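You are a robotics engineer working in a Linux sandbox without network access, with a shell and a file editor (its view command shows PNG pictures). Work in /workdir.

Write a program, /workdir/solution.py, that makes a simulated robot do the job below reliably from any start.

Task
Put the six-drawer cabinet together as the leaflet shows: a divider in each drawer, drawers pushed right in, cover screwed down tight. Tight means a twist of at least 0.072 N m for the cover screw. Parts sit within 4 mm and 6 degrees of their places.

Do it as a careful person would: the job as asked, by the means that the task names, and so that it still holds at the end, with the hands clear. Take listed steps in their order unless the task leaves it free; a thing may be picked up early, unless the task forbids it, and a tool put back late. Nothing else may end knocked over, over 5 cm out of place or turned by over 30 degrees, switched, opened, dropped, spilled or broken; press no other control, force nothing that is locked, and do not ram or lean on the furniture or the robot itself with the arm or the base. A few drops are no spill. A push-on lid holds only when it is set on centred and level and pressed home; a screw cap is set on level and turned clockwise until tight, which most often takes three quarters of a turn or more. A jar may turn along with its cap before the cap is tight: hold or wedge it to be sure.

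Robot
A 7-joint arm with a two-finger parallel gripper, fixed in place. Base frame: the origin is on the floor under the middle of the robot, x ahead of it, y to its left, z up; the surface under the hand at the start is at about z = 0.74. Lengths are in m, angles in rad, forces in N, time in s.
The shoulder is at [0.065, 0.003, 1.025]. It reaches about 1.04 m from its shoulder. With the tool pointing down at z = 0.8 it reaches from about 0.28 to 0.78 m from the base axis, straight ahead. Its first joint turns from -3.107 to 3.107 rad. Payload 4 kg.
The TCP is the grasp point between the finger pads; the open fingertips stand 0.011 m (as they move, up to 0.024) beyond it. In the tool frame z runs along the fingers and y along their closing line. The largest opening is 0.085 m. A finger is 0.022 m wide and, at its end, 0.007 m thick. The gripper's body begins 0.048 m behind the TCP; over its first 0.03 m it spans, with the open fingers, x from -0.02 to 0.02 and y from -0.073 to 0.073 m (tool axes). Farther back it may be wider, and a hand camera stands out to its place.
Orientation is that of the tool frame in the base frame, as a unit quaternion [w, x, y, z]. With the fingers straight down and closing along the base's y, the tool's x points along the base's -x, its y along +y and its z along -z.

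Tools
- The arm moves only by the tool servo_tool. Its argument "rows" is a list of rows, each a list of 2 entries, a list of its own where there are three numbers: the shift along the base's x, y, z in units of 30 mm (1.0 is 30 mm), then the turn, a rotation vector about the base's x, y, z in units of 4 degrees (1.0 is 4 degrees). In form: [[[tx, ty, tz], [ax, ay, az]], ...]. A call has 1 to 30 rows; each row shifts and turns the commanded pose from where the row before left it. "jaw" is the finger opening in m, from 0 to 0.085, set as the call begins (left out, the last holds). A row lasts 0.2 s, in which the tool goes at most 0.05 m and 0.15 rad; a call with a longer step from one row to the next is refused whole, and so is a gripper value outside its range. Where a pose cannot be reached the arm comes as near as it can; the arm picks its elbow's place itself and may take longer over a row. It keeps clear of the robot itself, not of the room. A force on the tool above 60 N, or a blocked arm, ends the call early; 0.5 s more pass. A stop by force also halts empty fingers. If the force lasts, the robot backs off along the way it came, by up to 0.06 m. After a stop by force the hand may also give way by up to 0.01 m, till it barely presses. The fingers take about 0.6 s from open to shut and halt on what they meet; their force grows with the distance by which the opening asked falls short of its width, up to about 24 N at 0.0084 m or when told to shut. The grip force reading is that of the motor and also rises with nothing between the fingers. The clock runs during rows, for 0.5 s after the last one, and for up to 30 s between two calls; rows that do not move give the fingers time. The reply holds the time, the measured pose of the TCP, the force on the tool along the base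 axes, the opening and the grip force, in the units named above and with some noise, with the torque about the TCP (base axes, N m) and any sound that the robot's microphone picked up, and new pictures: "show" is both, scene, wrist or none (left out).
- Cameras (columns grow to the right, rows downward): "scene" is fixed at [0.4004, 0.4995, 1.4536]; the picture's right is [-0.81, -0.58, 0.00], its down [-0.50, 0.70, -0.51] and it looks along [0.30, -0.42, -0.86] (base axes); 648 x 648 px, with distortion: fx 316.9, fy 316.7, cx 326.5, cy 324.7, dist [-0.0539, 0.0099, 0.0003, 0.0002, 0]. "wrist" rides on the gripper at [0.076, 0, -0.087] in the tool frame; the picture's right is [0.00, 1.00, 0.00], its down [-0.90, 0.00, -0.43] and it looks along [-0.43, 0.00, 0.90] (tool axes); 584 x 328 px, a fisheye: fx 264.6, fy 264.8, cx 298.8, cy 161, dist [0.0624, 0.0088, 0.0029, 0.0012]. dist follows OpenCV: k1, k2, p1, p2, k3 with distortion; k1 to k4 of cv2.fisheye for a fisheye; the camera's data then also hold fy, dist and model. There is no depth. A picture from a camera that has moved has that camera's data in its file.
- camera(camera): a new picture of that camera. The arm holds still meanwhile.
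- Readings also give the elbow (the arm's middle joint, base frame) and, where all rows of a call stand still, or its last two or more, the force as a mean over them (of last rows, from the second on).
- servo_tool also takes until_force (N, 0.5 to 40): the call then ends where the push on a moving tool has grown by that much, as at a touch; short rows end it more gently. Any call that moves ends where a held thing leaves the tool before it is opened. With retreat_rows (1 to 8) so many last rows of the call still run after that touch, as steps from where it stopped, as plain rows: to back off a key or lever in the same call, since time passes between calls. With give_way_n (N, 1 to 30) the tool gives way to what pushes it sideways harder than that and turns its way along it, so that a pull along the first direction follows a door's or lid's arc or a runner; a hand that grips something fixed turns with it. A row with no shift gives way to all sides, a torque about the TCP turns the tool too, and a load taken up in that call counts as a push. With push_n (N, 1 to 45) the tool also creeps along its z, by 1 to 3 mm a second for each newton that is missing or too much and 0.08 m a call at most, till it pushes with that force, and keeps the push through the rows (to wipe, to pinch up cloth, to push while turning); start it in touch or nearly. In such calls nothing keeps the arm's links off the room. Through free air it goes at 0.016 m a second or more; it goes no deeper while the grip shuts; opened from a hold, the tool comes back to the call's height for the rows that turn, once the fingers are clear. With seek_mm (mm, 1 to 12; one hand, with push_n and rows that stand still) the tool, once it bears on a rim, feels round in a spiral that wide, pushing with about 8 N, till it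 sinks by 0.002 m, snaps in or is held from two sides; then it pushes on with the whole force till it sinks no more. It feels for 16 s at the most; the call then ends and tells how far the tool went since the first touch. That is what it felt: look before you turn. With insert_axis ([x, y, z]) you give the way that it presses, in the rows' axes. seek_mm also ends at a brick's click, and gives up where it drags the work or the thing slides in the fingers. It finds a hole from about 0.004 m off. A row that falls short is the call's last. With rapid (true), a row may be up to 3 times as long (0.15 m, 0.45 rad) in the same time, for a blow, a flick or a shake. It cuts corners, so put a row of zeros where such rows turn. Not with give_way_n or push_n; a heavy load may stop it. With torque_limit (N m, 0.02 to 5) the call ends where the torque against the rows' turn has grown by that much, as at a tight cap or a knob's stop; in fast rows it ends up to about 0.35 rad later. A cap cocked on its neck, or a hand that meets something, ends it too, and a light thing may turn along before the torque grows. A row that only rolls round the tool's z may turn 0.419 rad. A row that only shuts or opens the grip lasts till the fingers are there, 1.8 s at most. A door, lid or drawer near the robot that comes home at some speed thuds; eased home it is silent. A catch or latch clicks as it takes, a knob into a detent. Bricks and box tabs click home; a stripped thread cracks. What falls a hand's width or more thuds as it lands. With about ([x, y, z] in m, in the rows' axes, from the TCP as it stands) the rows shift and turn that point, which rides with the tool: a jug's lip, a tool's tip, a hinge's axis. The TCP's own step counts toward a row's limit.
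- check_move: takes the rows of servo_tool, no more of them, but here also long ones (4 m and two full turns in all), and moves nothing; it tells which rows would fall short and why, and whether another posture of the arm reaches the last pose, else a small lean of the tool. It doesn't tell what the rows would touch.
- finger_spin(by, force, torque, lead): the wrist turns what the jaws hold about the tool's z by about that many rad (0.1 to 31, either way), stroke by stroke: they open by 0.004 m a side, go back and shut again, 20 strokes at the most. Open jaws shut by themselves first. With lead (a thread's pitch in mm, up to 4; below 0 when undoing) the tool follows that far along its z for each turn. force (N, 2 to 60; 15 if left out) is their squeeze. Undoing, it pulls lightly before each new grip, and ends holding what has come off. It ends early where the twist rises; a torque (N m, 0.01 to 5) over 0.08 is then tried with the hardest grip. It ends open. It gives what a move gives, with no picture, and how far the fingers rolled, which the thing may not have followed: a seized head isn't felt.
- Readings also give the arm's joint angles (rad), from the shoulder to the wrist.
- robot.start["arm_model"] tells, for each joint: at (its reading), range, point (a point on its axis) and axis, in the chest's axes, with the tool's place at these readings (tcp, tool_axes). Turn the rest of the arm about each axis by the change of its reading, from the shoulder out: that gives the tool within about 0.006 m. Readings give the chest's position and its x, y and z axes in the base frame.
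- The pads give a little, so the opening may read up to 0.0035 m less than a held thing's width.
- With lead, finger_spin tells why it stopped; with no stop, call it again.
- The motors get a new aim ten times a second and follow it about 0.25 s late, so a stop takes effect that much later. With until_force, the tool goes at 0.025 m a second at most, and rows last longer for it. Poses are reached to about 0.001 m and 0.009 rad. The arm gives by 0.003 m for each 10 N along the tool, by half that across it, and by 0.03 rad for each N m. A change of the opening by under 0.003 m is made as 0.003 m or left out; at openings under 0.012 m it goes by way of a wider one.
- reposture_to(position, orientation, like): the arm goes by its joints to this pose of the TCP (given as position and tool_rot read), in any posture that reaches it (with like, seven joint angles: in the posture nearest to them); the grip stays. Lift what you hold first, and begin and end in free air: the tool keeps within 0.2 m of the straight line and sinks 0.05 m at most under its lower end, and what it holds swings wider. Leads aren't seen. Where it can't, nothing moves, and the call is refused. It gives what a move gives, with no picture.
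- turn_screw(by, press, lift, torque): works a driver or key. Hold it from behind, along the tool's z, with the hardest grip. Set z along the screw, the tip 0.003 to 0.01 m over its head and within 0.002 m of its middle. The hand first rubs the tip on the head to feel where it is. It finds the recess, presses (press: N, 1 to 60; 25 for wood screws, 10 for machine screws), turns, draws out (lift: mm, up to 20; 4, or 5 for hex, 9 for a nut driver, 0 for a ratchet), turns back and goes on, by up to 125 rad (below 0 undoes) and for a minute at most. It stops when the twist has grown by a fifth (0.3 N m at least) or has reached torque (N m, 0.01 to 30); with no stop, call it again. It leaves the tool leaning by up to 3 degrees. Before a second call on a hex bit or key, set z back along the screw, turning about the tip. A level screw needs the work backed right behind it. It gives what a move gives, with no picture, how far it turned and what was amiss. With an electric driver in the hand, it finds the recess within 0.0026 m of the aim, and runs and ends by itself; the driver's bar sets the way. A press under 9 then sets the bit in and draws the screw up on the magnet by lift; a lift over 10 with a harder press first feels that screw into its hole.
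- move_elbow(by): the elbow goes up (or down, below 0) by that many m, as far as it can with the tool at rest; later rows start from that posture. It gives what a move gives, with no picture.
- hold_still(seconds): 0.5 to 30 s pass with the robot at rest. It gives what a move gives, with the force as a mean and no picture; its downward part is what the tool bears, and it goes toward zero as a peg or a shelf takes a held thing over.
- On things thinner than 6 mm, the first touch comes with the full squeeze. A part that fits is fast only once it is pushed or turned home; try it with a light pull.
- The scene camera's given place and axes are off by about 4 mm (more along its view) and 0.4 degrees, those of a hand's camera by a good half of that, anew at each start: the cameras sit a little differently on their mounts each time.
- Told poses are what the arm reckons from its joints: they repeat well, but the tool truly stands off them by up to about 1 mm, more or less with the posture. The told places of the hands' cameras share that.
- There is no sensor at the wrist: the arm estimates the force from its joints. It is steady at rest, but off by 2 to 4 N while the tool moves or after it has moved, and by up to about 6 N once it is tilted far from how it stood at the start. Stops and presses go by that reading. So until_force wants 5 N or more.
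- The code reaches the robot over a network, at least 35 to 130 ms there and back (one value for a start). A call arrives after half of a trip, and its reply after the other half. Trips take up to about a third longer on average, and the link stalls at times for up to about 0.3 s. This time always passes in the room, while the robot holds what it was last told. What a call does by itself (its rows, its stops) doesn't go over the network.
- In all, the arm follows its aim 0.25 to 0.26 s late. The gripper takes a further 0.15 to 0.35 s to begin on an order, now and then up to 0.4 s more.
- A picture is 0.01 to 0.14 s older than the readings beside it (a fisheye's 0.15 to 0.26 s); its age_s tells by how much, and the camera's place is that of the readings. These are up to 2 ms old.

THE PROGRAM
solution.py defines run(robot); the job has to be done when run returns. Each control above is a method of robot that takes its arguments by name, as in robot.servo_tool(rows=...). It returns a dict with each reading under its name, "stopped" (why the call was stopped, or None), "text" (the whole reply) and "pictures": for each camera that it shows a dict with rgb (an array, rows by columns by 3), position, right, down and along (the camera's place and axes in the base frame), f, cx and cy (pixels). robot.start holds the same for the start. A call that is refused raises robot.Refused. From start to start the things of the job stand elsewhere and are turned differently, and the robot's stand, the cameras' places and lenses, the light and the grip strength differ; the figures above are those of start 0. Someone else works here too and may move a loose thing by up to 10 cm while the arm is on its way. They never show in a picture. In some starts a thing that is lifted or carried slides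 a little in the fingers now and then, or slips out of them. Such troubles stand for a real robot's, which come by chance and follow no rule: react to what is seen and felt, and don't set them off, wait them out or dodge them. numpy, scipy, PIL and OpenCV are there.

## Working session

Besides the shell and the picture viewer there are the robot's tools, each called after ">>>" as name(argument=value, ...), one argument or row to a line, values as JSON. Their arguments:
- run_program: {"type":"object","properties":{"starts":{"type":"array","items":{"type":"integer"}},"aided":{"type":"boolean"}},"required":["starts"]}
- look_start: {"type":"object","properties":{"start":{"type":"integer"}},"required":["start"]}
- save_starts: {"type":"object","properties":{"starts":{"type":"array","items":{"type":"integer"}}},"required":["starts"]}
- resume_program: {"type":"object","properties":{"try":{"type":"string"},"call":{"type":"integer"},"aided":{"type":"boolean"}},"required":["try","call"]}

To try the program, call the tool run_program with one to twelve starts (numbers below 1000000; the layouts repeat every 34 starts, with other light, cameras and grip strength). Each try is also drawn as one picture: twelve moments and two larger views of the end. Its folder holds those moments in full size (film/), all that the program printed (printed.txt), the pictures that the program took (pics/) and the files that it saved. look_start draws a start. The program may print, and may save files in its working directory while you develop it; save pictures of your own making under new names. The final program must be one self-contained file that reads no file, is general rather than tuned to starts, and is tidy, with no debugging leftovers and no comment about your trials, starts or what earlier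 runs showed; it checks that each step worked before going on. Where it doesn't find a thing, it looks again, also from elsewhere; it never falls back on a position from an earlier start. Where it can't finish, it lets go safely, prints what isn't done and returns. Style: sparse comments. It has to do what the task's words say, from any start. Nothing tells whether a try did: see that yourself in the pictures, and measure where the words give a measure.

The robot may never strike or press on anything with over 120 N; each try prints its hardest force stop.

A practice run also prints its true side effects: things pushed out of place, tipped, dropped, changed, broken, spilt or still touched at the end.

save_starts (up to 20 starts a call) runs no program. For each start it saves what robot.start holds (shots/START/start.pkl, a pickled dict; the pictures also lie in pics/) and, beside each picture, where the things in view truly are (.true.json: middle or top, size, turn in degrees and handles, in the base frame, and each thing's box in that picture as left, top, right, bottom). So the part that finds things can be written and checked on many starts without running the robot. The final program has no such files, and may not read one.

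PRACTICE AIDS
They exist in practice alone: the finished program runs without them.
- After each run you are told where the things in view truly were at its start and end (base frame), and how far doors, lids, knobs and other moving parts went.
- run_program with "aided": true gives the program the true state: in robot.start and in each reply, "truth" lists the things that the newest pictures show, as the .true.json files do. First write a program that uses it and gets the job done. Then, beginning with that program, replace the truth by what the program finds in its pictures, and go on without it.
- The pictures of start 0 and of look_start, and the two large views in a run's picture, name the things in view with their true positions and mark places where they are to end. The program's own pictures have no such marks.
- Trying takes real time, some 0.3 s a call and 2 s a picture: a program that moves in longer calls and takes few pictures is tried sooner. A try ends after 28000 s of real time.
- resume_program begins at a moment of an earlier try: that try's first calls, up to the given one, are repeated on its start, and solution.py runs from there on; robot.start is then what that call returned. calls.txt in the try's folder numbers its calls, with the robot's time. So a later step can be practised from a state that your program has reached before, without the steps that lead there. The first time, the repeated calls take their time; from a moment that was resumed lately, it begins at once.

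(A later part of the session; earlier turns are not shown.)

```bash
cd /workdir; sed -n 360,700p src/f_cell.py
```

```text
            return
        self.measure(part.base or part, view, slack(7, 7, 0.5, rz=3))
        doubt = slack(8 if part.shape is DIVIDER else 1, 1.2, 0, rz=1.5)
        if part.base and self.refine(part, view, doubt) < (0.2 if part.shape is SCREW else 0.4):
            self.lose(part, 'is not in its holder')
        if not part.kind.even and facing(part.shape, part.pose, [view], self.near(part)) < -0.1:
            part.move_to(part.pose @ ABOUT)
            raise Slid('the %s faces the other way' % part.name)

    def take(self, part, grip):
        self.sight(part, grip)
        if self.choose(part, part.pose, [(0, grip, None)])[0] >= 3:
            raise Slid('the %s has come to lie awkwardly' % part.name)
        goal, fine = part.pose @ grip.pose, part.shape is SCREW or part.fallen
        self.go(goal @ shift(z=-0.045), goal @ shift(z=-0.03), pace=0.015)
        if fine:
            view = self.look(goal @ shift(z=-0.006), pace=0.005, until_force=8)
            if part.shape is SCREW:
                self.measure(part.base or part, view, slack(1.5, 1.5, 0.3, rz=2))
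            goal = part.pose @ grip.pose
            self.go(shift(z=0.002) @ goal)
            self.arm.settle(shift(z=0.002) @ goal, [fingertip(grip.width) * UP], 0.5 * MM)
            goal = shift(z=goal[2, 3] - self.arm.tool[2, 3]) @ self.arm.aim
        arrived = self.move(goal, pace=0.002 if fine else 0.005, rest=1, until_force=8)
        if not arrived and gap(goal, self.arm.tool)[0] > 2.5 * MM:
            raise Mishap('the fingers meet something at the %s' % part.name)
        if arrived and part.shape is SCREW and grip.sort:
            self.move(shift(z=-0.003) @ goal, pace=0.001, until_force=5)
        self.arm.open(0, 'wrist')
        view = self.view()
        self.held, self.hold, self.grip, self.span = part, inv(view.tool) @ part.pose, grip, self.arm.width
        self.hold[1, 3] = inv(grip.pose)[1, 3]
        # A screw that is merely to be moved may swing round as the fingers shut.
        least = 0.003 if part.shape is SCREW and grip.sort else max(0.5 * grip.width, grip.width - 0.004)
        try:
            if not least < self.span < grip.width + 0.002:
                raise Mishap('the fingers have missed the %s' % part.name)
            self.measure_held(view, False)
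        except Mishap as mishap:
            self.release(part.base)
            part.misses += 1
            if part.kind.grips:
                self.lose(part, 'is not taken')
            raise mishap
        self.origin = part.base and (part.base, inv(part.base.pose) @ part.pose)
        part.rest_on(None)
        self.go(shift(z=0.035) @ self.arm.aim, pace=0.008)

    def release(self, base):
        self.arm.open(self.grip.opening - 0.003)
        self.held.rest_on(base)
        self.held = None

    def back_off(self, **options):
        return self.look(self.arm.within_reach(self.arm.aim @ shift(z=-0.055)), pace=0.015, **options)

    def slot_in(self, holder, seat):
        """Lowers the held plate into a slot of its holder, feeling for the slot if it bears on the rim."""
        def over(rise):
            return self.tool_for(holder.pose @ shift(z=rise) @ seat)

        def proud():
            return (self.arm.tool - over(0))[2, 3]

        depth = TOPS[holder.name] - apply(seat, self.held.shape.corners)[:, 2].min()
        for attempt in range(3):
            view = self.look(*([] if attempt else self.route(over(depth + 0.045))), over(depth + 0.045))
            self.measure_held(view, False)
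            self.measure(holder, view, slack(7, 7, 0.5, rz=3))
            self.measure(holder, self.look(over(depth + 0.017), pace=0.01), slack(2, 2, 0.5, rz=1))
            self.move(over(depth + 0.007), pace=0.005, until_force=8)
            self.arm.settle(over(depth + 0.007), [self.hold[:3, 3]], 0.4 * MM)
            self.move(shift(z=-depth - 0.008) @ self.arm.aim, pace=0.003, until_force=7)
            if proud() > 0.0025:
                self.move(rest=3, push_n=8, seek_mm=2.5, insert_axis=[0, 0, -1])
            if proud() < 0.7 * depth:
                return
        raise Mishap('the %s does not go into its holder' % self.held.name)

    def put_back(self):
        """Returns a plate to its holder, where it settles level."""
        part, (holder, seat), self.origin = self.held, self.origin, None
        self.slot_in(holder, seat)
        self.release(holder)
        part.move_to(holder.pose @ seat)
        self.back_off()

    def lay_down(self):
        """Lowers whatever the hand holds on to bare table, however it is held."""
        part, goal = self.held, self.arm.aim
        for _, place in self.places(part, len(part.kind.stances) - 1):
            T = pose((apply(place, part.shape.centre) - part.centre) * [1, 1, 0]) @ self.arm.aim
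            T = shift(z=self.height + MM - apply(T, hand(self.grip.width)[1])[:, 2].min()) @ T
            if self.strain(T) + self.clash(T, self.grip.opening, part) < 0.8:
                goal = T
                self.go(*self.route(goal)[:-1])
                break
        self.move(goal, pace=0.005, until_force=6)
        self.release(None)
        part.fallen = True
        self.back_off()

    def tool_for(self, place):
        return place @ inv(self.hold)

    def approach(self, base, seat, depth, from_afar=True):
        """Brings the held part to just over a seat (a pose on the base) that it enters from so high up, measuring both."""
        def over(rise):
            return self.tool_for(base.pose @ shift(z=rise) @ seat)

        part = self.held
        clear = max(depth + 0.035, self.height + 0.104 - (base.pose @ seat)[2, 3] if base.root() is self.frame else 0)
        above = over(clear)
        if part.shape is COVER:
            # The cover hides the frame unless it is turned across it.
            above = min((above @ turn(z=side * np.pi / 2) for side in (-1, 1)), key=self.roll)
        view = self.look(*(self.route(above) if from_afar else []), above)
        self.measure_held(view)
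        self.measure(base, view, slack(5, 5, 0.5, rz=3))
        view = self.look(over(clear), over(depth + 0.005), pace=0.01, until_force=8)
        self.measure_held(view, part.shape is PANEL)
        if part.shape is not COVER:
            self.measure(base, view, slack(2, 2, 0.5, rz=1.5))

    def insert(self, base, seat, depth):
        """Lowers the held part straight into its seat."""
        def over(rise, x=0.0, y=0.0):
            return self.tool_for(base.pose @ shift(x, y, rise) @ seat)

        def proud():
            self.measure_held(self.look(), False)
            return (apply(part.pose, foot) - apply(base.pose @ seat, foot))[:, 2].max()

        part = self.held
        foot = part.shape.corners[np.argsort(apply(seat, part.shape.corners)[:, 2])[:4]]
        for attempt, (x, y) in enumerate(np.array([(0, 0), (0, 0), (0, 0.7), (1, 0), (-1, 0), (0, -0.7)]) * MM):
            self.approach(base, seat, depth, not attempt)
            self.go(over(depth + 0.0025, x, y))
            self.arm.settle(over(depth + 0.0025, x, y), apply(self.hold, foot), 0.55 * MM)
            self.move(shift(z=-min(0.0085, depth + 0.004)) @ self.arm.aim, pace=0.002, until_force=6)
            if proud() < depth - 0.0025:
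                self.move(over(0.0005, x, y), pace=0.004, until_force=7)
                # A divider may have slid down in the fingers unseen; this deep, it can only stand on the floor.
                if proud() < (0.011 if part.shape is DIVIDER else 0.003):
                    return
            self.go(shift(z=max(0, over(depth + 0.005)[2, 3] - self.arm.aim[2, 3])) @ self.arm.aim, pace=0.008)
        raise Mishap('the %s does not go in' % part.name)

    def hook_in(self, frame, seat, depth):
        """Lowers the panel end by end: one corner enters with room to spare and is led to its wall, the other follows."""
        def over(side, rise, out, back, tilt=0):
            corner = shift(side * PANEL.high[0], 0, seat[2, 3])
            lean = corner @ turn(y=side * tilt * DEG) @ inv(corner)
            return self.tool_for(frame.pose @ shift(side * out * MM, back * MM, rise) @ lean @ seat)

        self.approach(frame, seat, depth)
        camera = apply(inv(frame.pose) @ self.arm.tool, MOUNT[:3, 3])
        side = min((-1, 1), key=lambda side: self.strain(over(side, depth, 0, 0, 4)) + side * camera[0])
        self.go(over(side, depth + 0.004, -3, -1.5, 4), pace=0.004)
        if self.move(over(side, depth - 0.004, -3, -1.5, 4), pace=0.002, until_force=6):
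            self.go(over(side, depth - 0.004, 1.2, -1.5, 4), pace=0.002)
            if self.move(over(side, depth - 0.005, 1.2, -1.5), pace=0.002, until_force=7):
                # Once in, it keeps to the lips behind it, clear of the partitions.
                self.move(over(side, depth - 0.015, 0, 0.5), over(side, 0.0005, 0, 1), pace=0.004, until_force=7)
        if (self.arm.tool - over(side, 0, 0, 0))[2, 3] > 0.016:
            self.go(shift(z=depth + 0.03 + (over(side, 0, 0, 0) - self.arm.aim)[2, 3]) @ self.arm.aim, pace=0.008)
            raise Mishap('the back panel does not go in')

    def set_down(self, place):
        self.measure_held(self.look(*self.route(self.tool_for(shift(z=0.05) @ place))))
        self.go(self.tool_for(shift(z=0.01) @ place), pace=0.005, until_force=8)
        self.move(self.tool_for(shift(z=-0.0005) @ place), pace=0.002, until_force=6)
        part = self.held
        self.release(None)
        part.move_to(place)

    def holder_for(self, part, rank):
        return next(iter(self.named(part.kind.holder)), None) if rank + 1 < len(part.kind.stances) else None

    def free(self, part, shadow=0.012):
        """The cells of the workplace that nothing takes up but this part, which hides the table so far round it."""
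        free = np.all([self.plan.share(['table'], [z]) > 0.5 for z in (0.003, 0.009)], 0)
        free |= footprint(part.shape, part.pose, shadow)
        for other in self.parts:
            if other not in part.family():
                free &= ~footprint(other.shape, other.pose, 0.004)
        return free & (self.workplace(0.02) & self.plan.top
                       | self.workplace(0.15) & ndimage.binary_erosion(self.plan.top, iterations=10))

    def places(self, part, rank):
        """Free places for a part in the stances of this rank, each after its distance, the nearest first."""
        holder, stances, found = self.holder_for(part, rank), part.kind.stances[rank], []
        if holder:
            slots = [seat[1, 3] for seat in SEATS[holder.name]
                     if all(gap(holder.pose @ seat, other.pose)[0] > 0.015 for other in holder.load)]
            return [(0, holder.pose @ shift(0, y, TOPS[holder.name]) @ half @ stance)
                    for y in slots for half in (np.eye(4), ABOUT) for stance in stances]
        free = self.free(part)
        xy = np.stack(np.meshgrid(*[np.arange(-36, 37) * CELL] * 2, indexing='ij'), -1)
        step = {FRAME: 2, SHELF: 3, COVER: 3}.get(part.shape, 5)
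        for stance, swing in itertools.product(stances, np.arange(-12, 12) * 15 * DEG):
            half = np.abs(apply(stance, part.shape.corners)[:, :2]).max(0) + 0.018 * (part.shape is SCREW)
            yaw = yaw_of(part.pose @ inv(stance)) + swing
            out = (np.abs(xy @ turn(z=yaw)[:2, :2]) - half).max(2)
            fits, snug = (cv2.filter2D(np.float32(~free), -1, np.float32(out < m))[::step, ::step] for m in (0.004, 0.012))
            turned = flat(0, 0, self.height, yaw) @ stance
            found += [(np.linalg.norm(at - part.centre[:2]) + 0.05 * abs(swing) + 0.15 * tight, shift(*at) @ turned)
                      for at, tight in zip(GRID[::step, ::step][fits < 0.5], snug[fits < 0.5] > 0.5)]
        return sorted(found, key=lambda place: place[0])

    def onward(self, part, rank):
        """The ways from the stances of this rank to those of a better one."""
        ends = [place for lower in range(rank) for _, place in self.places(part, lower)[:100]]
        ways = handful([(grip.cost, grip, None) for grip in pinches(part.kind)], None if part.kind.holder else 60,
                       part.kind.stances[rank], sum(part.kind.stances[:rank], []))
        strains = [min([self.strain(end @ grip.pose) for end in ends if grip.suits(end, self.height)], default=9)
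                   for _, grip, _ in ways]
        return handful([(way[0] + strain, way[1], None) for way, strain in zip(ways, strains) if strain <= 1], 60)

    def fetch(self, part, effort):
        """Moves a part to the best stance that one grip can give it, at a place from where going on takes little effort."""
        starts = [self.choose(part, part.pose, [(grip.cost, grip, None)]) for grip in pinches(part.kind)]
        starts = [(cost + 0.3 * part.tries.count(grip.sort), grip, None) for cost, grip, _ in starts if cost < 3]
        for rank, stances in enumerate(part.kind.stances[:None if part.fallen else 1]):
            usable, best = handful(starts, None if self.holder_for(part, rank) else 8, stances), (9, None, None)
            ways = self.onward(part, rank) if rank and usable else None
            for far, place in self.places(part, rank)[:4000] if usable else ():
                if 3 * far + usable[0][0] + 0.3 + 0.5 * bool(rank) > best[0]:
                    break
                cost, grip, _ = self.choose(part, place, [way for way in usable if way[0] + 3 * far + 0.3 < best[0]])
                if cost < 4 and cost + 3 * far < best[0]:
                    cost += 3 * far + (self.choose(part, place, ways)[0] if rank else effort(place))
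                    best = min(best, (cost, grip, place), key=lambda option: option[0])
            if best[1]:
                part.tries.append(best[1].sort)
                return self.transfer(part, rank, *best[1:])
        if part.kind.grips and not part.base and apply(part.pose, part.shape.corners)[:, 2].min() < self.height + 0.008:
            ways = [(grip.cost, grip, None) for grip in pinches(part.kind)]
            if starts or not self.slide(lambda: self.choose(part, part.pose, ways)[0]):
                self.drag(part)
        self.lose(part, 'cannot be taken')

    def roomy(self, place, spare):
        """Whether the arm reaches all over the frame at this place."""
        points = apply(place, np.array([(-94, 0, 160), (94, 0, 160), (-57, -54, 145), (57, -54, 145),
                                        (-22, 52, 175), (22, 52, 175)]) * MM)
        kin = self.arm.kin
        return all(kin.spare(tool_pose(p, 0)) > spare and kin.polar(p)[0] > 0.24 + spare for p in points)

    def slide(self, effort):
        """Draws the cabinet along the table by its cover's handle to where little effort is left; tells whether it did."""
        frame, home, options = self.frame, self.frame.pose, []
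        cover = next((part for part in frame.load if part.shape is COVER), None)
        free = self.free(frame, 0.05)
        free[cells_under(self.clutter.data)] = False
        free |= footprint(FRAME, home, 0.008)
        for far, angle in itertools.product((0.06, 0.1, 0.14), np.arange(16) * np.pi / 8) if cover else ():
            step = far * np.array([np.cos(angle), np.sin(angle), 0])
            if self.roomy(pose(step) @ home, 0.012) and all(free[footprint(FRAME, pose(t * step) @ home, 0.008)].all()
                                                            for t in np.linspace(0.2, 1, 5)):
                frame.move_to(pose(step) @ home)
                options.append((effort() + 3 * far, step))
                frame.move_to(home)
        cost, step = min(options, key=lambda option: option[0], default=(np.inf, None))
        if cost > 3:
            return False
        ways = [(grip.cost + self.strain(pose(step) @ cover.pose @ grip.pose), grip, None) for grip in cover.kind.grips]
        cost, grip, _ = self.choose(cover, cover.pose, ways)
        if cost > 3:
            return False
        view = self.look(*self.route(self.arm.within_reach(cover.pose @ grip.pose @ shift(z=-0.055))), jaw=grip.opening)
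        self.measure(frame, view, slack(5, 5, 0.5, rz=3))
        self.go(cover.pose @ grip.pose @ shift(z=-0.03), cover.pose @ grip.pose, pace=0.005, until_force=8)
        start = self.arm.open(0)['position']
        if abs(self.arm.width - grip.width) < 0.004:
            self.move(pose(step) @ self.arm.aim, pace=0.004, rest=1, until_force=25)
            frame.move_to(pose((self.arm.tool[:3, 3] - start) * [1, 1, 0]) @ frame.pose)
        self.arm.open(grip.opening)
        self.measure(frame, self.back_off(), slack(7, 7, 0.5, rz=3))
        return True

    def drag(self, part):
        """Puts the shut fingers on a part that no grip suits and draws it toward open table."""
        def hindrance(step):
            points = np.concatenate([apply(part.pose, part.shape.skin[::3]) + t * step for t in (0.3, 0.6, 1)])
            hits = sum(inside(other.shape.boxes, apply(inv(other.pose), points), -MM) for other in self.near(part))
            hits = np.mean(hits + (self.clutter.query(points, distance_upper_bound=0.008)[0] < 1))
            end = part.centre + step
            return 20 * hits - 10 * room[cells_under(end[None])][0] + 10 * max(0.08, abs(self.arm.kin.polar(end)[0] - 0.5))

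        room = cv2.distanceTransform(np.uint8(self.free(part)), cv2.DIST_L2, 5) * CELL
        steps = [0.06 * np.array([np.cos(angle), np.sin(angle), 0]) for angle in np.arange(16) * np.pi / 8]
        steps = sorted(((hindrance(step) + 0.3 * part.tries.count(i), i, step) for i, step in enumerate(steps)),
                       key=lambda way: way[0])
        bearing, options = self.arm.kin.polar(part.centre)[1], []
        for at in apply(part.pose, np.r_[[part.shape.centre], part.shape.boxes.mean(2)]):
            column = np.r_[at[:2], self.height] + np.arange(0, 0.2, MM)[:, None] * UP
            top = column[inside(part.shape.boxes, apply(inv(part.pose), column), 0.004)][-1] - 0.004 * UP
            for (cost, i, step), swing, lean in itertools.product(steps[:3], range(-90, 91, 45), (0, 20, 40)):
                T = flat(*top, bearing) @ turn(y=-lean * DEG) @ turn(z=np.pi + swing * DEG) @ DOWN @ shift(z=-fingertip(0))
                clash = max(self.clash(shift(*offset) @ T, 0, part) for offset in (0.03 * UP, 0.002 * UP, 0.002 * UP + step))
                if clash < 3 and self.strain(T) < 1:
                    lever = np.linalg.norm((at - part.centre)[:2])
                    options.append((cost + clash + self.strain(T) + lean / 80 + 20 * lever, i, step, T))
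        if options:
            _, i, step, T = min(options, key=lambda option: option[0])
            part.tries.append(i)
            self.go(*self.route(shift(z=0.03) @ T), jaw=0)
            self.move(shift(z=-0.004) @ T, pace=0.003, until_force=6)
            self.move(shift(*step) @ self.arm.aim, pace=0.003, push_n=8, insert_axis=[0, 0, -1])
            self.move(self.arm.within_reach(shift(z=0.04) @ self.arm.tool), pace=0.01)
            part.move_to(shift(*step) @ part.pose)

    def transfer(self, part, rank, grip, place):
        holder = self.holder_for(part, rank)
        self.take(part, grip)
        if holder:
            seat = inv(holder.pose) @ place
            self.slot_in(holder, seat)
            self.release(None if rank else holder)
        else:
            self.set_down(place)
        part.fallen = bool(rank)
        view = self.back_off(jaw=grip.opening)
        if rank:
            if not self.examine(part, part.centre):
                self.lose(part, 'is not where it was put')
        elif holder:
            part.move_to(holder.pose @ shift(0, apply(seat, part.shape.centre)[1], 0.005))
        else:
            self.measure(part, view, slack(4, 4, 0.5, rz=3))

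    def tidy(self, part):
        """Brings a fallen part back to its proper stance."""
        ways = [(grip.cost, grip, None) for grip in part.kind.grips]
        for _ in range(5):
            if part.fallen:
                self.fetch(part, lambda place: 0 if part.kind.holder else self.choose(part, place, ways)[0])
        if part.fallen:
            raise Mishap('the %s cannot be set upright' % part.name)
```

```bash
cd /workdir; cat src/a_geom.py src/b_arm.py
```

```text
"""Assembles the six-drawer cabinet: parts are located by fitting box models to the wrist camera's pictures."""
import copy
import functools
import itertools

import cv2
import numpy as np
from numpy.linalg import inv
from scipy import ndimage
from scipy.spatial import cKDTree
from scipy.spatial.transform import Rotation

MM = 1e-3
DEG = np.pi / 180
UP = np.array([0.0, 0.0, 1.0])


# ---------------------------------------------------------------- poses (4 x 4 matrices)

def pose(at=(0, 0, 0), axes=None):
    T = np.eye(4)
    T[:3, 3] = at
    if axes is not None:
        T[:3, :3] = axes
    return T


def shift(x=0.0, y=0.0, z=0.0):
    return pose((x, y, z))


def turn(x=0.0, y=0.0, z=0.0):
    return pose(axes=cv2.Rodrigues(np.array([x, y, z], float))[0])


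def flat(x, y, z, yaw):
    return shift(x, y, z) @ turn(z=yaw)


def apply(T, points):
    return np.asarray(points) @ T[:3, :3].T + T[:3, 3]


def rotvec(T):
    return Rotation.from_matrix(T[:3, :3]).as_rotvec()


def yaw_of(T):
    return np.arctan2(T[1, 0] - T[0, 1], T[0, 0] + T[1, 1])


def wrap(angle):
    return (angle + np.pi) % (2 * np.pi) - np.pi


def unit(v):
    return v / np.maximum(np.linalg.norm(v, axis=-1, keepdims=True), 1e-12)


def gap(A, B):
    """Distance and angle between two poses."""
    return np.linalg.norm(A[:3, 3] - B[:3, 3]), np.linalg.norm(rotvec(inv(A) @ B))


def step_to(A, B):
    """The shift and the turn that lead from pose A to pose B, in the axes of A."""
    return np.r_[apply(inv(A), B[:3, 3]), rotvec(inv(A) @ B)]


def nudge(T, step, pivot):
    """T shifted by step[:3] and turned by step[3:], both in the axes of the pose pivot."""
    return pivot @ pose(step[:3]) @ turn(*step[3:]) @ inv(pivot) @ T


DOWN, ABOUT = turn(y=np.pi), turn(z=np.pi)
MOUNT = pose((0.0756, 0.0, -0.0868), np.array([[0, -0.90260, -0.43048], [1, 0, 0], [0, -0.43048, 0.90260]]))


# ---------------------------------------------------------------- shapes

class Shape:
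    """Boxes (x0, x1, y0, y1, z0, z1) and level rings (x, y, z, radius) in mm, with points along their edges."""

    def __init__(self, boxes, rings=(), hidden=(), step=2.5):
        drawn = np.sort(np.array(boxes, float).reshape(-1, 3, 2), axis=2) * MM
        self.boxes = np.concatenate([drawn, np.sort(np.array(hidden, float).reshape(-1, 3, 2), axis=2) * MM])
        self.low, self.high = self.boxes[:, :, 0].min(0), self.boxes[:, :, 1].max(0)
        self.centre = (self.low + self.high) / 2
        points, tangents = [], []
        for box, axis in itertools.product(drawn, range(3)):
            length = box[axis, 1] - box[axis, 0]
            if length < 4 * MM and len(drawn) > 1:
                continue
            count = max(3, int(length / step / MM) + 1)
            spots = np.linspace(0.4, 0.6, 7) if length < 4 * MM else np.linspace(0, 1, count)[1:-1]
            a, b = np.delete(np.eye(3), axis, 0)
            for i, j in itertools.product((0, 1), repeat=2):
                line = np.outer(box[axis, 0] + length * spots, np.eye(3)[axis])
                line += a * (box[:, i] @ a) + b * (box[:, j] @ b)
                filled = [inside(self.boxes, line + 5e-5 * (u * a + v * b)) for u in (-1, 1) for v in (-1, 1)]
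                line = line[np.sum(filled, 0) % 2 == 1]
                points.append(line)
                tangents.append(np.tile(np.eye(3)[axis] * length, (len(line), 1)))
        for x, y, z, radius in rings:
            t = np.arange(12) * np.pi / 6
            points.append(np.c_[x + radius * np.cos(t), y + radius * np.sin(t), z + 0 * t] * MM)
            tangents.append(np.c_[-np.sin(t), np.cos(t), 0 * t] * radius * MM)
        self.points, self.tangents = np.concatenate(points), np.concatenate(tangents)
        self.corners = np.array(list(itertools.product(*zip(self.low, self.high))))
        self.skin = np.concatenate([self.points] + [list(itertools.product(*box)) for box in self.boxes])

    def covers(self, points, margin=0.0):
        return ((points[:, :2] > self.low[:2] - margin) & (points[:, :2] < self.high[:2] + margin)).all(1)

    def apart(self, A, B):
        """How far the corners at one pose are from those at another, whichever way round."""
        return cKDTree(apply(A, self.corners)).query(apply(B, self.corners))[0].max()

    def outline(self, eye):
        """The edge points in sight of the eye, with tangents as long as the edges run straight."""
        seen = ~hides(self.boxes, eye, self.points)
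        return self.points[seen], self.tangents[seen]

    def only(self, chosen):
        part = copy.copy(self)
        part.points, part.tangents = self.points[chosen], self.tangents[chosen]
        return part

    def bearing(self, shape, T):
        """The shape together with another that stands square on it."""
        both, T = copy.copy(self), pose(T[:3, 3], np.round(T[:3, :3]))
        boxes = np.sort(apply(T, shape.boxes.transpose(0, 2, 1)).transpose(0, 2, 1), axis=2)
        both.boxes, both.points = np.concatenate([self.boxes, boxes]), np.concatenate([self.points, apply(T, shape.points)])
        both.tangents = np.concatenate([self.tangents, shape.tangents @ T[:3, :3].T])
        return both

    def marks(self):
        """The shape with only those edges that tell its front from its back."""
        return self.only(cKDTree(self.points * [-1, -1, 1]).query(self.points)[0] > 1.8 * MM)


class Turned(Shape):
    """Cylinders (radius, z0, z1 in mm) about the z axis."""

    def __init__(self, cylinders):
        super().__init__([[-0.7 * r, 0.7 * r, -0.7 * r, 0.7 * r, z0, z1] for r, z0, z1 in cylinders])
        self.cylinders = np.array(cylinders) * MM

    def outline(self, eye):
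        t = np.arctan2(eye[1], eye[0]) + np.arange(24) * np.pi / 12
        out, along = np.c_[np.cos(t), np.sin(t), 0 * t], np.c_[-np.sin(t), np.cos(t), 0 * t]
        points, tangents = [], []
        for radius, z0, z1 in self.cylinders:
            for z, faced in ((z0, eye[2] < z0), (z1, eye[2] > z1)):
                rim = np.flatnonzero((out @ eye > 0) != faced)[::1 + (radius < 3 * MM)]
                points.append(radius * out[rim] + z * UP)
                tangents.append(radius * along[rim])
            for side in out[[6, 18]]:
                points.append(radius * side + np.arange(z0 + MM, z1 - MM / 2, MM)[:, None] * UP)
                tangents.append(np.tile((z1 - z0) * UP, (len(points[-1]), 1)))
        points, tangents = np.concatenate(points), np.concatenate(tangents)
        seen = ~hides(self.boxes, eye, points) & ~hides(self.boxes, 2 * points.mean(0) - eye, points)
        return points[seen], tangents[seen]


class Lines:
    """Straight edges (two ends in mm) and their mirror images in y, never hidden."""

    def __init__(self, ends):
        ends = np.concatenate([ends, np.array(ends) * [1, -1, 1]]) * MM
        self.points = np.concatenate([np.linspace(a, b, 6) for a, b in ends])
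        self.tangents = np.repeat(ends[:, 1] - ends[:, 0], 6, 0)

    def outline(self, eye):
        return self.points, self.tangents


def inside(boxes, points, margin=0.0):
    p = points[:, None, :]
    return ((p > boxes[:, :, 0] - margin) & (p < boxes[:, :, 1] + margin)).all(2).any(1)


def hides(boxes, eye, points):
    """Which points the boxes hide from the eye."""
    hidden = np.zeros(len(points), bool)
    tried = hides(np.c_[boxes.min((0, 2)), boxes.max((0, 2))][None], eye, points) if len(boxes) > 1 else ~hidden
    ray = points[tried] - eye
    ray[ray == 0] = 1e-12
    end, slope = 1 - 3e-4 / np.linalg.norm(ray, axis=1), (1 / ray).T.copy()
    for box in boxes + [2e-5, -2e-5] - eye[:, None] if len(ray) else ():
        a, b = box[:, :1] * slope, box[:, 1:] * slope
        enter, leave = np.minimum(a, b).max(0), np.maximum(a, b).min(0)
        hidden[tried] |= (enter < leave) & (leave > 0) & (enter < end)
    return hidden


def mirrored(items, axes='x'):
    """Boxes together with their mirror images."""
    items = [list(item) for item in items]
    for axis in axes:
        k = 2 * 'xy'.index(axis)
        items += [item[:k] + [-item[k + 1], -item[k]] + item[k + 2:] for item in items]
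    return items


# ---------------------------------------------------------------- the arm

class Kinematics:
    def __init__(self, start):
        model, chest = start['arm_model'], np.array(start['chest axes'], float).T
        self.range = np.array(model['range'])
        self.points = np.array(model['point']) @ chest.T + start['chest position']
        self.axes = unit(np.array(model['axis']) @ chest.T)
        self.tool = pose(chest @ model['tcp'] + start['chest position'], chest @ np.array(model['tool_axes']).T)
        self.shoulder = np.r_[self.points[0, :2], self.points[1, 2]]
        self.hand = np.linalg.norm(self.tool[:3, 3] - self.points[5])
        self.span = np.linalg.norm(self.points[[3, 5]] - [self.shoulder, self.points[3]], axis=1).sum()

    def polar(self, p):
        d = p[:2] - self.shoulder[:2]
        return np.hypot(*d), np.arctan2(d[1], d[0])

    def spare(self, T):
        """How much farther the arm could stretch at this pose."""
        return self.span - np.linalg.norm(T[:3, 3] - self.hand * T[:3, 2] - self.shoulder)

    def joints(self, T):
        """Joint angles for a pose, with the elbow up."""
        wrist = T[:3, 3] - self.hand * T[:3, 2]
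        radius, bearing = self.polar(wrist)
        upper = np.linalg.norm(self.points[3] - self.shoulder)
        fore = self.span - upper
        d = min(np.linalg.norm(wrist - self.shoulder), self.span - 1e-4)
        elbow = np.arccos(np.clip((d * d - upper ** 2 - fore ** 2) / (2 * upper * fore), -1, 1))
        lift = np.arctan2(radius, wrist[2] - self.shoulder[2])
        lift -= np.arctan2(fore * np.sin(elbow), upper + fore * np.cos(elbow))
        R = inv(turn(z=bearing) @ turn(y=lift + elbow)) @ T @ turn(z=np.pi)
        return np.array([bearing, lift, 0, elbow, -np.arctan2(R[1, 2], R[0, 2]),
                         np.arccos(np.clip(R[2, 2], -1, 1)), -np.arctan2(R[2, 1], -R[2, 0])])

    def winding(self, T):
        """How far the tool is turned about its own axis, counted on beyond a half turn."""
        q = self.joints(T)
        back = np.pi * np.round(q[4] / np.pi) * (q[5] < 0.5)
        return q[0] + (q[4] - back) * np.cos(q[5]) + wrap(q[6] + back)

    def strain(self, T):
        """Grows from zero as a pose nears the arm's limits; over 1 it is hardly within reach."""
        q = self.joints(T)
        margin = np.minimum(q - self.range[:, 0], self.range[:, 1] - q)
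        return max(0, 1 - (self.spare(T) - 0.008) / 0.03, 1 - margin[[1, 3, 5]].min() / 0.25, 1.1 - margin[6] / 0.6,
                   1.5 - q[5] / 0.35, (abs(q[4]) - 1.4) / 0.6)


def lean_and_yaw(T):
    """A tool's orientation as a yaw from DOWN and a lean that follows it."""
    axis = np.cross(-UP, T[:3, 2])
    lean = unit(axis) * np.arctan2(np.linalg.norm(axis), -T[2, 2])
    return lean, yaw_of(turn(*-lean) @ T @ DOWN)


def tool_pose(at, yaw, lean=(0, 0, 0)):
    return pose(at) @ turn(*lean) @ turn(z=yaw) @ DOWN


class Arm:
    def __init__(self, robot):
        self.robot, self.kin, self.path = robot, Kinematics(robot.start), []
        self.note(robot.start)

    def note(self, reply, aim=None, free=False):
        """Takes in a reply. Rows go on from the commanded pose, which the measured one scatters about."""
        w, x, y, z = reply['tool_rot']
        self.tool = pose(reply['position'], Rotation.from_quat([x, y, z, w]).as_matrix())
        if aim is None or reply['stopped'] or gap(aim, self.tool)[0] > 6 * MM or gap(aim, self.tool)[1] > 3 * DEG:
            self.aim, self.readings = self.tool, 1
        elif not free:
            self.aim = aim
        else:
            self.readings = min(self.readings + 1, 6)
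            self.aim = nudge(aim, step_to(aim, self.tool) / self.readings, aim)
        self.joints, self.force = np.array(reply['joint angles']), np.array(reply['force'])
        self.width, self.stopped, self.reply = reply['width'], reply['stopped'], reply
        return reply

    def between(self, A, B, pace, spin):
        """Poses on the way from A to B; the wrist turns the way that its last joint allows."""
        (lean_a, yaw_a), (lean_b, yaw_b) = lean_and_yaw(A), lean_and_yaw(B)
        sweep = wrap(yaw_b - yaw_a)
        if abs(sweep) > 0.3:
            needed = self.kin.winding(B) - self.kin.winding(A)
            if gap(A, self.aim)[1] < DEG:
                needed -= 2 * np.pi * np.round((self.joints[6] - self.kin.joints(A)[6]) / (2 * np.pi))
            sweep = needed + wrap(sweep - needed)
        count = int(max(np.linalg.norm(B[:3, 3] - A[:3, 3]) / pace,
                        np.hypot(sweep, np.linalg.norm(lean_b - lean_a)) / spin)) + 1
        return [tool_pose(A[:3, 3] + t * (B[:3, 3] - A[:3, 3]), yaw_a + t * sweep, lean_a + t * (lean_b - lean_a))
                for t in np.arange(1, count + 1) / count]

    def move(self, *goals, pace=0.04, spin=0.11, rest=0, show='none', **options):
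        """Goes through the poses in straight lines; False if the arm was stopped on the way."""
        path = [self.aim]
        for goal in goals:
            path += self.between(path[-1], goal, pace, spin)
        self.path = path = path + path[-1:] * rest
        rows = [[((B[:3, 3] - A[:3, 3]) / 0.03).tolist(), (rotvec(B @ inv(A)) / (4 * DEG)).tolist()]
                for A, B in zip(path, path[1:])]
        for i in range(0, len(rows), 30):
            reply = self.robot.servo_tool(rows=rows[i:i + 30], show=show if i + 30 >= len(rows) else 'none', **options)
            end = path[min(i + 30, len(rows))]
            self.note(reply, None if 'push_n' in options else end, bool(goals) and 'until_force' not in options)
            if not self.stopped and (gap(end, self.tool)[0] > 8 * MM or gap(end, self.tool)[1] > 4 * DEG):
                self.stopped = 'it fell short'
            if self.stopped:
                return False
        return True

    def way_back(self):
        """The last few poses that the tool has passed, the latest first."""
        passed = np.argmin([np.dot(gap(T, self.tool), (1, 0.2)) for T in self.path])
        return self.path[max(0, passed - 4):passed][::-1]

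    def settle(self, goal, points, tolerance):
        """The joints move in small jumps: eases the pose on till points that ride with the tool stand near their aims."""
        for _ in range(10):
            if np.linalg.norm((apply(goal, points) - apply(self.tool, points))[:, :2], axis=1).max() < tolerance:
                break
            self.move(nudge(self.aim, 0.3 * step_to(self.tool, goal), self.aim))

    def reposture(self, T):
        x, y, z, w = Rotation.from_matrix(T[:3, :3]).as_quat().tolist()
        self.note(self.robot.reposture_to(position=T[:3, 3].tolist(), orientation=[w, x, y, z],
                                          like=self.kin.joints(T).tolist()))

    def open(self, width, show='none'):
        return self.note(self.robot.servo_tool(rows=[[[0, 0, 0], [0, 0, 0]]], jaw=float(width), show=show), self.aim)

    def within_reach(self, T):
        """The pose, drawn toward the shoulder as far as the arm needs."""
        while self.kin.polar(T[:3, 3])[0] > 0.2 and (self.kin.spare(T) < 0.012
                                                     or self.kin.joints(T)[5] > self.kin.range[5, 1] - 0.08):
            T = pose(0.004 * unit((self.kin.shoulder - T[:3, 3]) * [1, 1, 0])) @ T
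        return T

    def route(self, goal, rise):
        """Poses that lead up, round the shoulder and over to the goal; rise tells how far a pose is too low."""
        def raised(T):
            return self.within_reach(shift(z=max(0, rise(T))) @ T)

        above = [raised(self.aim), raised(goal)]
        (radius_a, bearing_a), (radius_b, bearing_b) = (self.kin.polar(T[:3, 3]) for T in above)
        steps = self.between(*above, 0.03, 0.1)
        for i, T in enumerate(steps[:-1], 1):
            t = i / len(steps)
            radius = radius_a + t * (radius_b - radius_a)
            radius -= max(0, radius - 0.55) * min(1, abs(bearing_b - bearing_a) / 0.6) * np.sin(np.pi * t)
            bearing = bearing_a + t * (bearing_b - bearing_a)
            T[:2, 3] = self.kin.shoulder[:2] + radius * np.array([np.cos(bearing), np.sin(bearing)])
        return above[:1] + [raised(T) for T in steps] + [goal]
```

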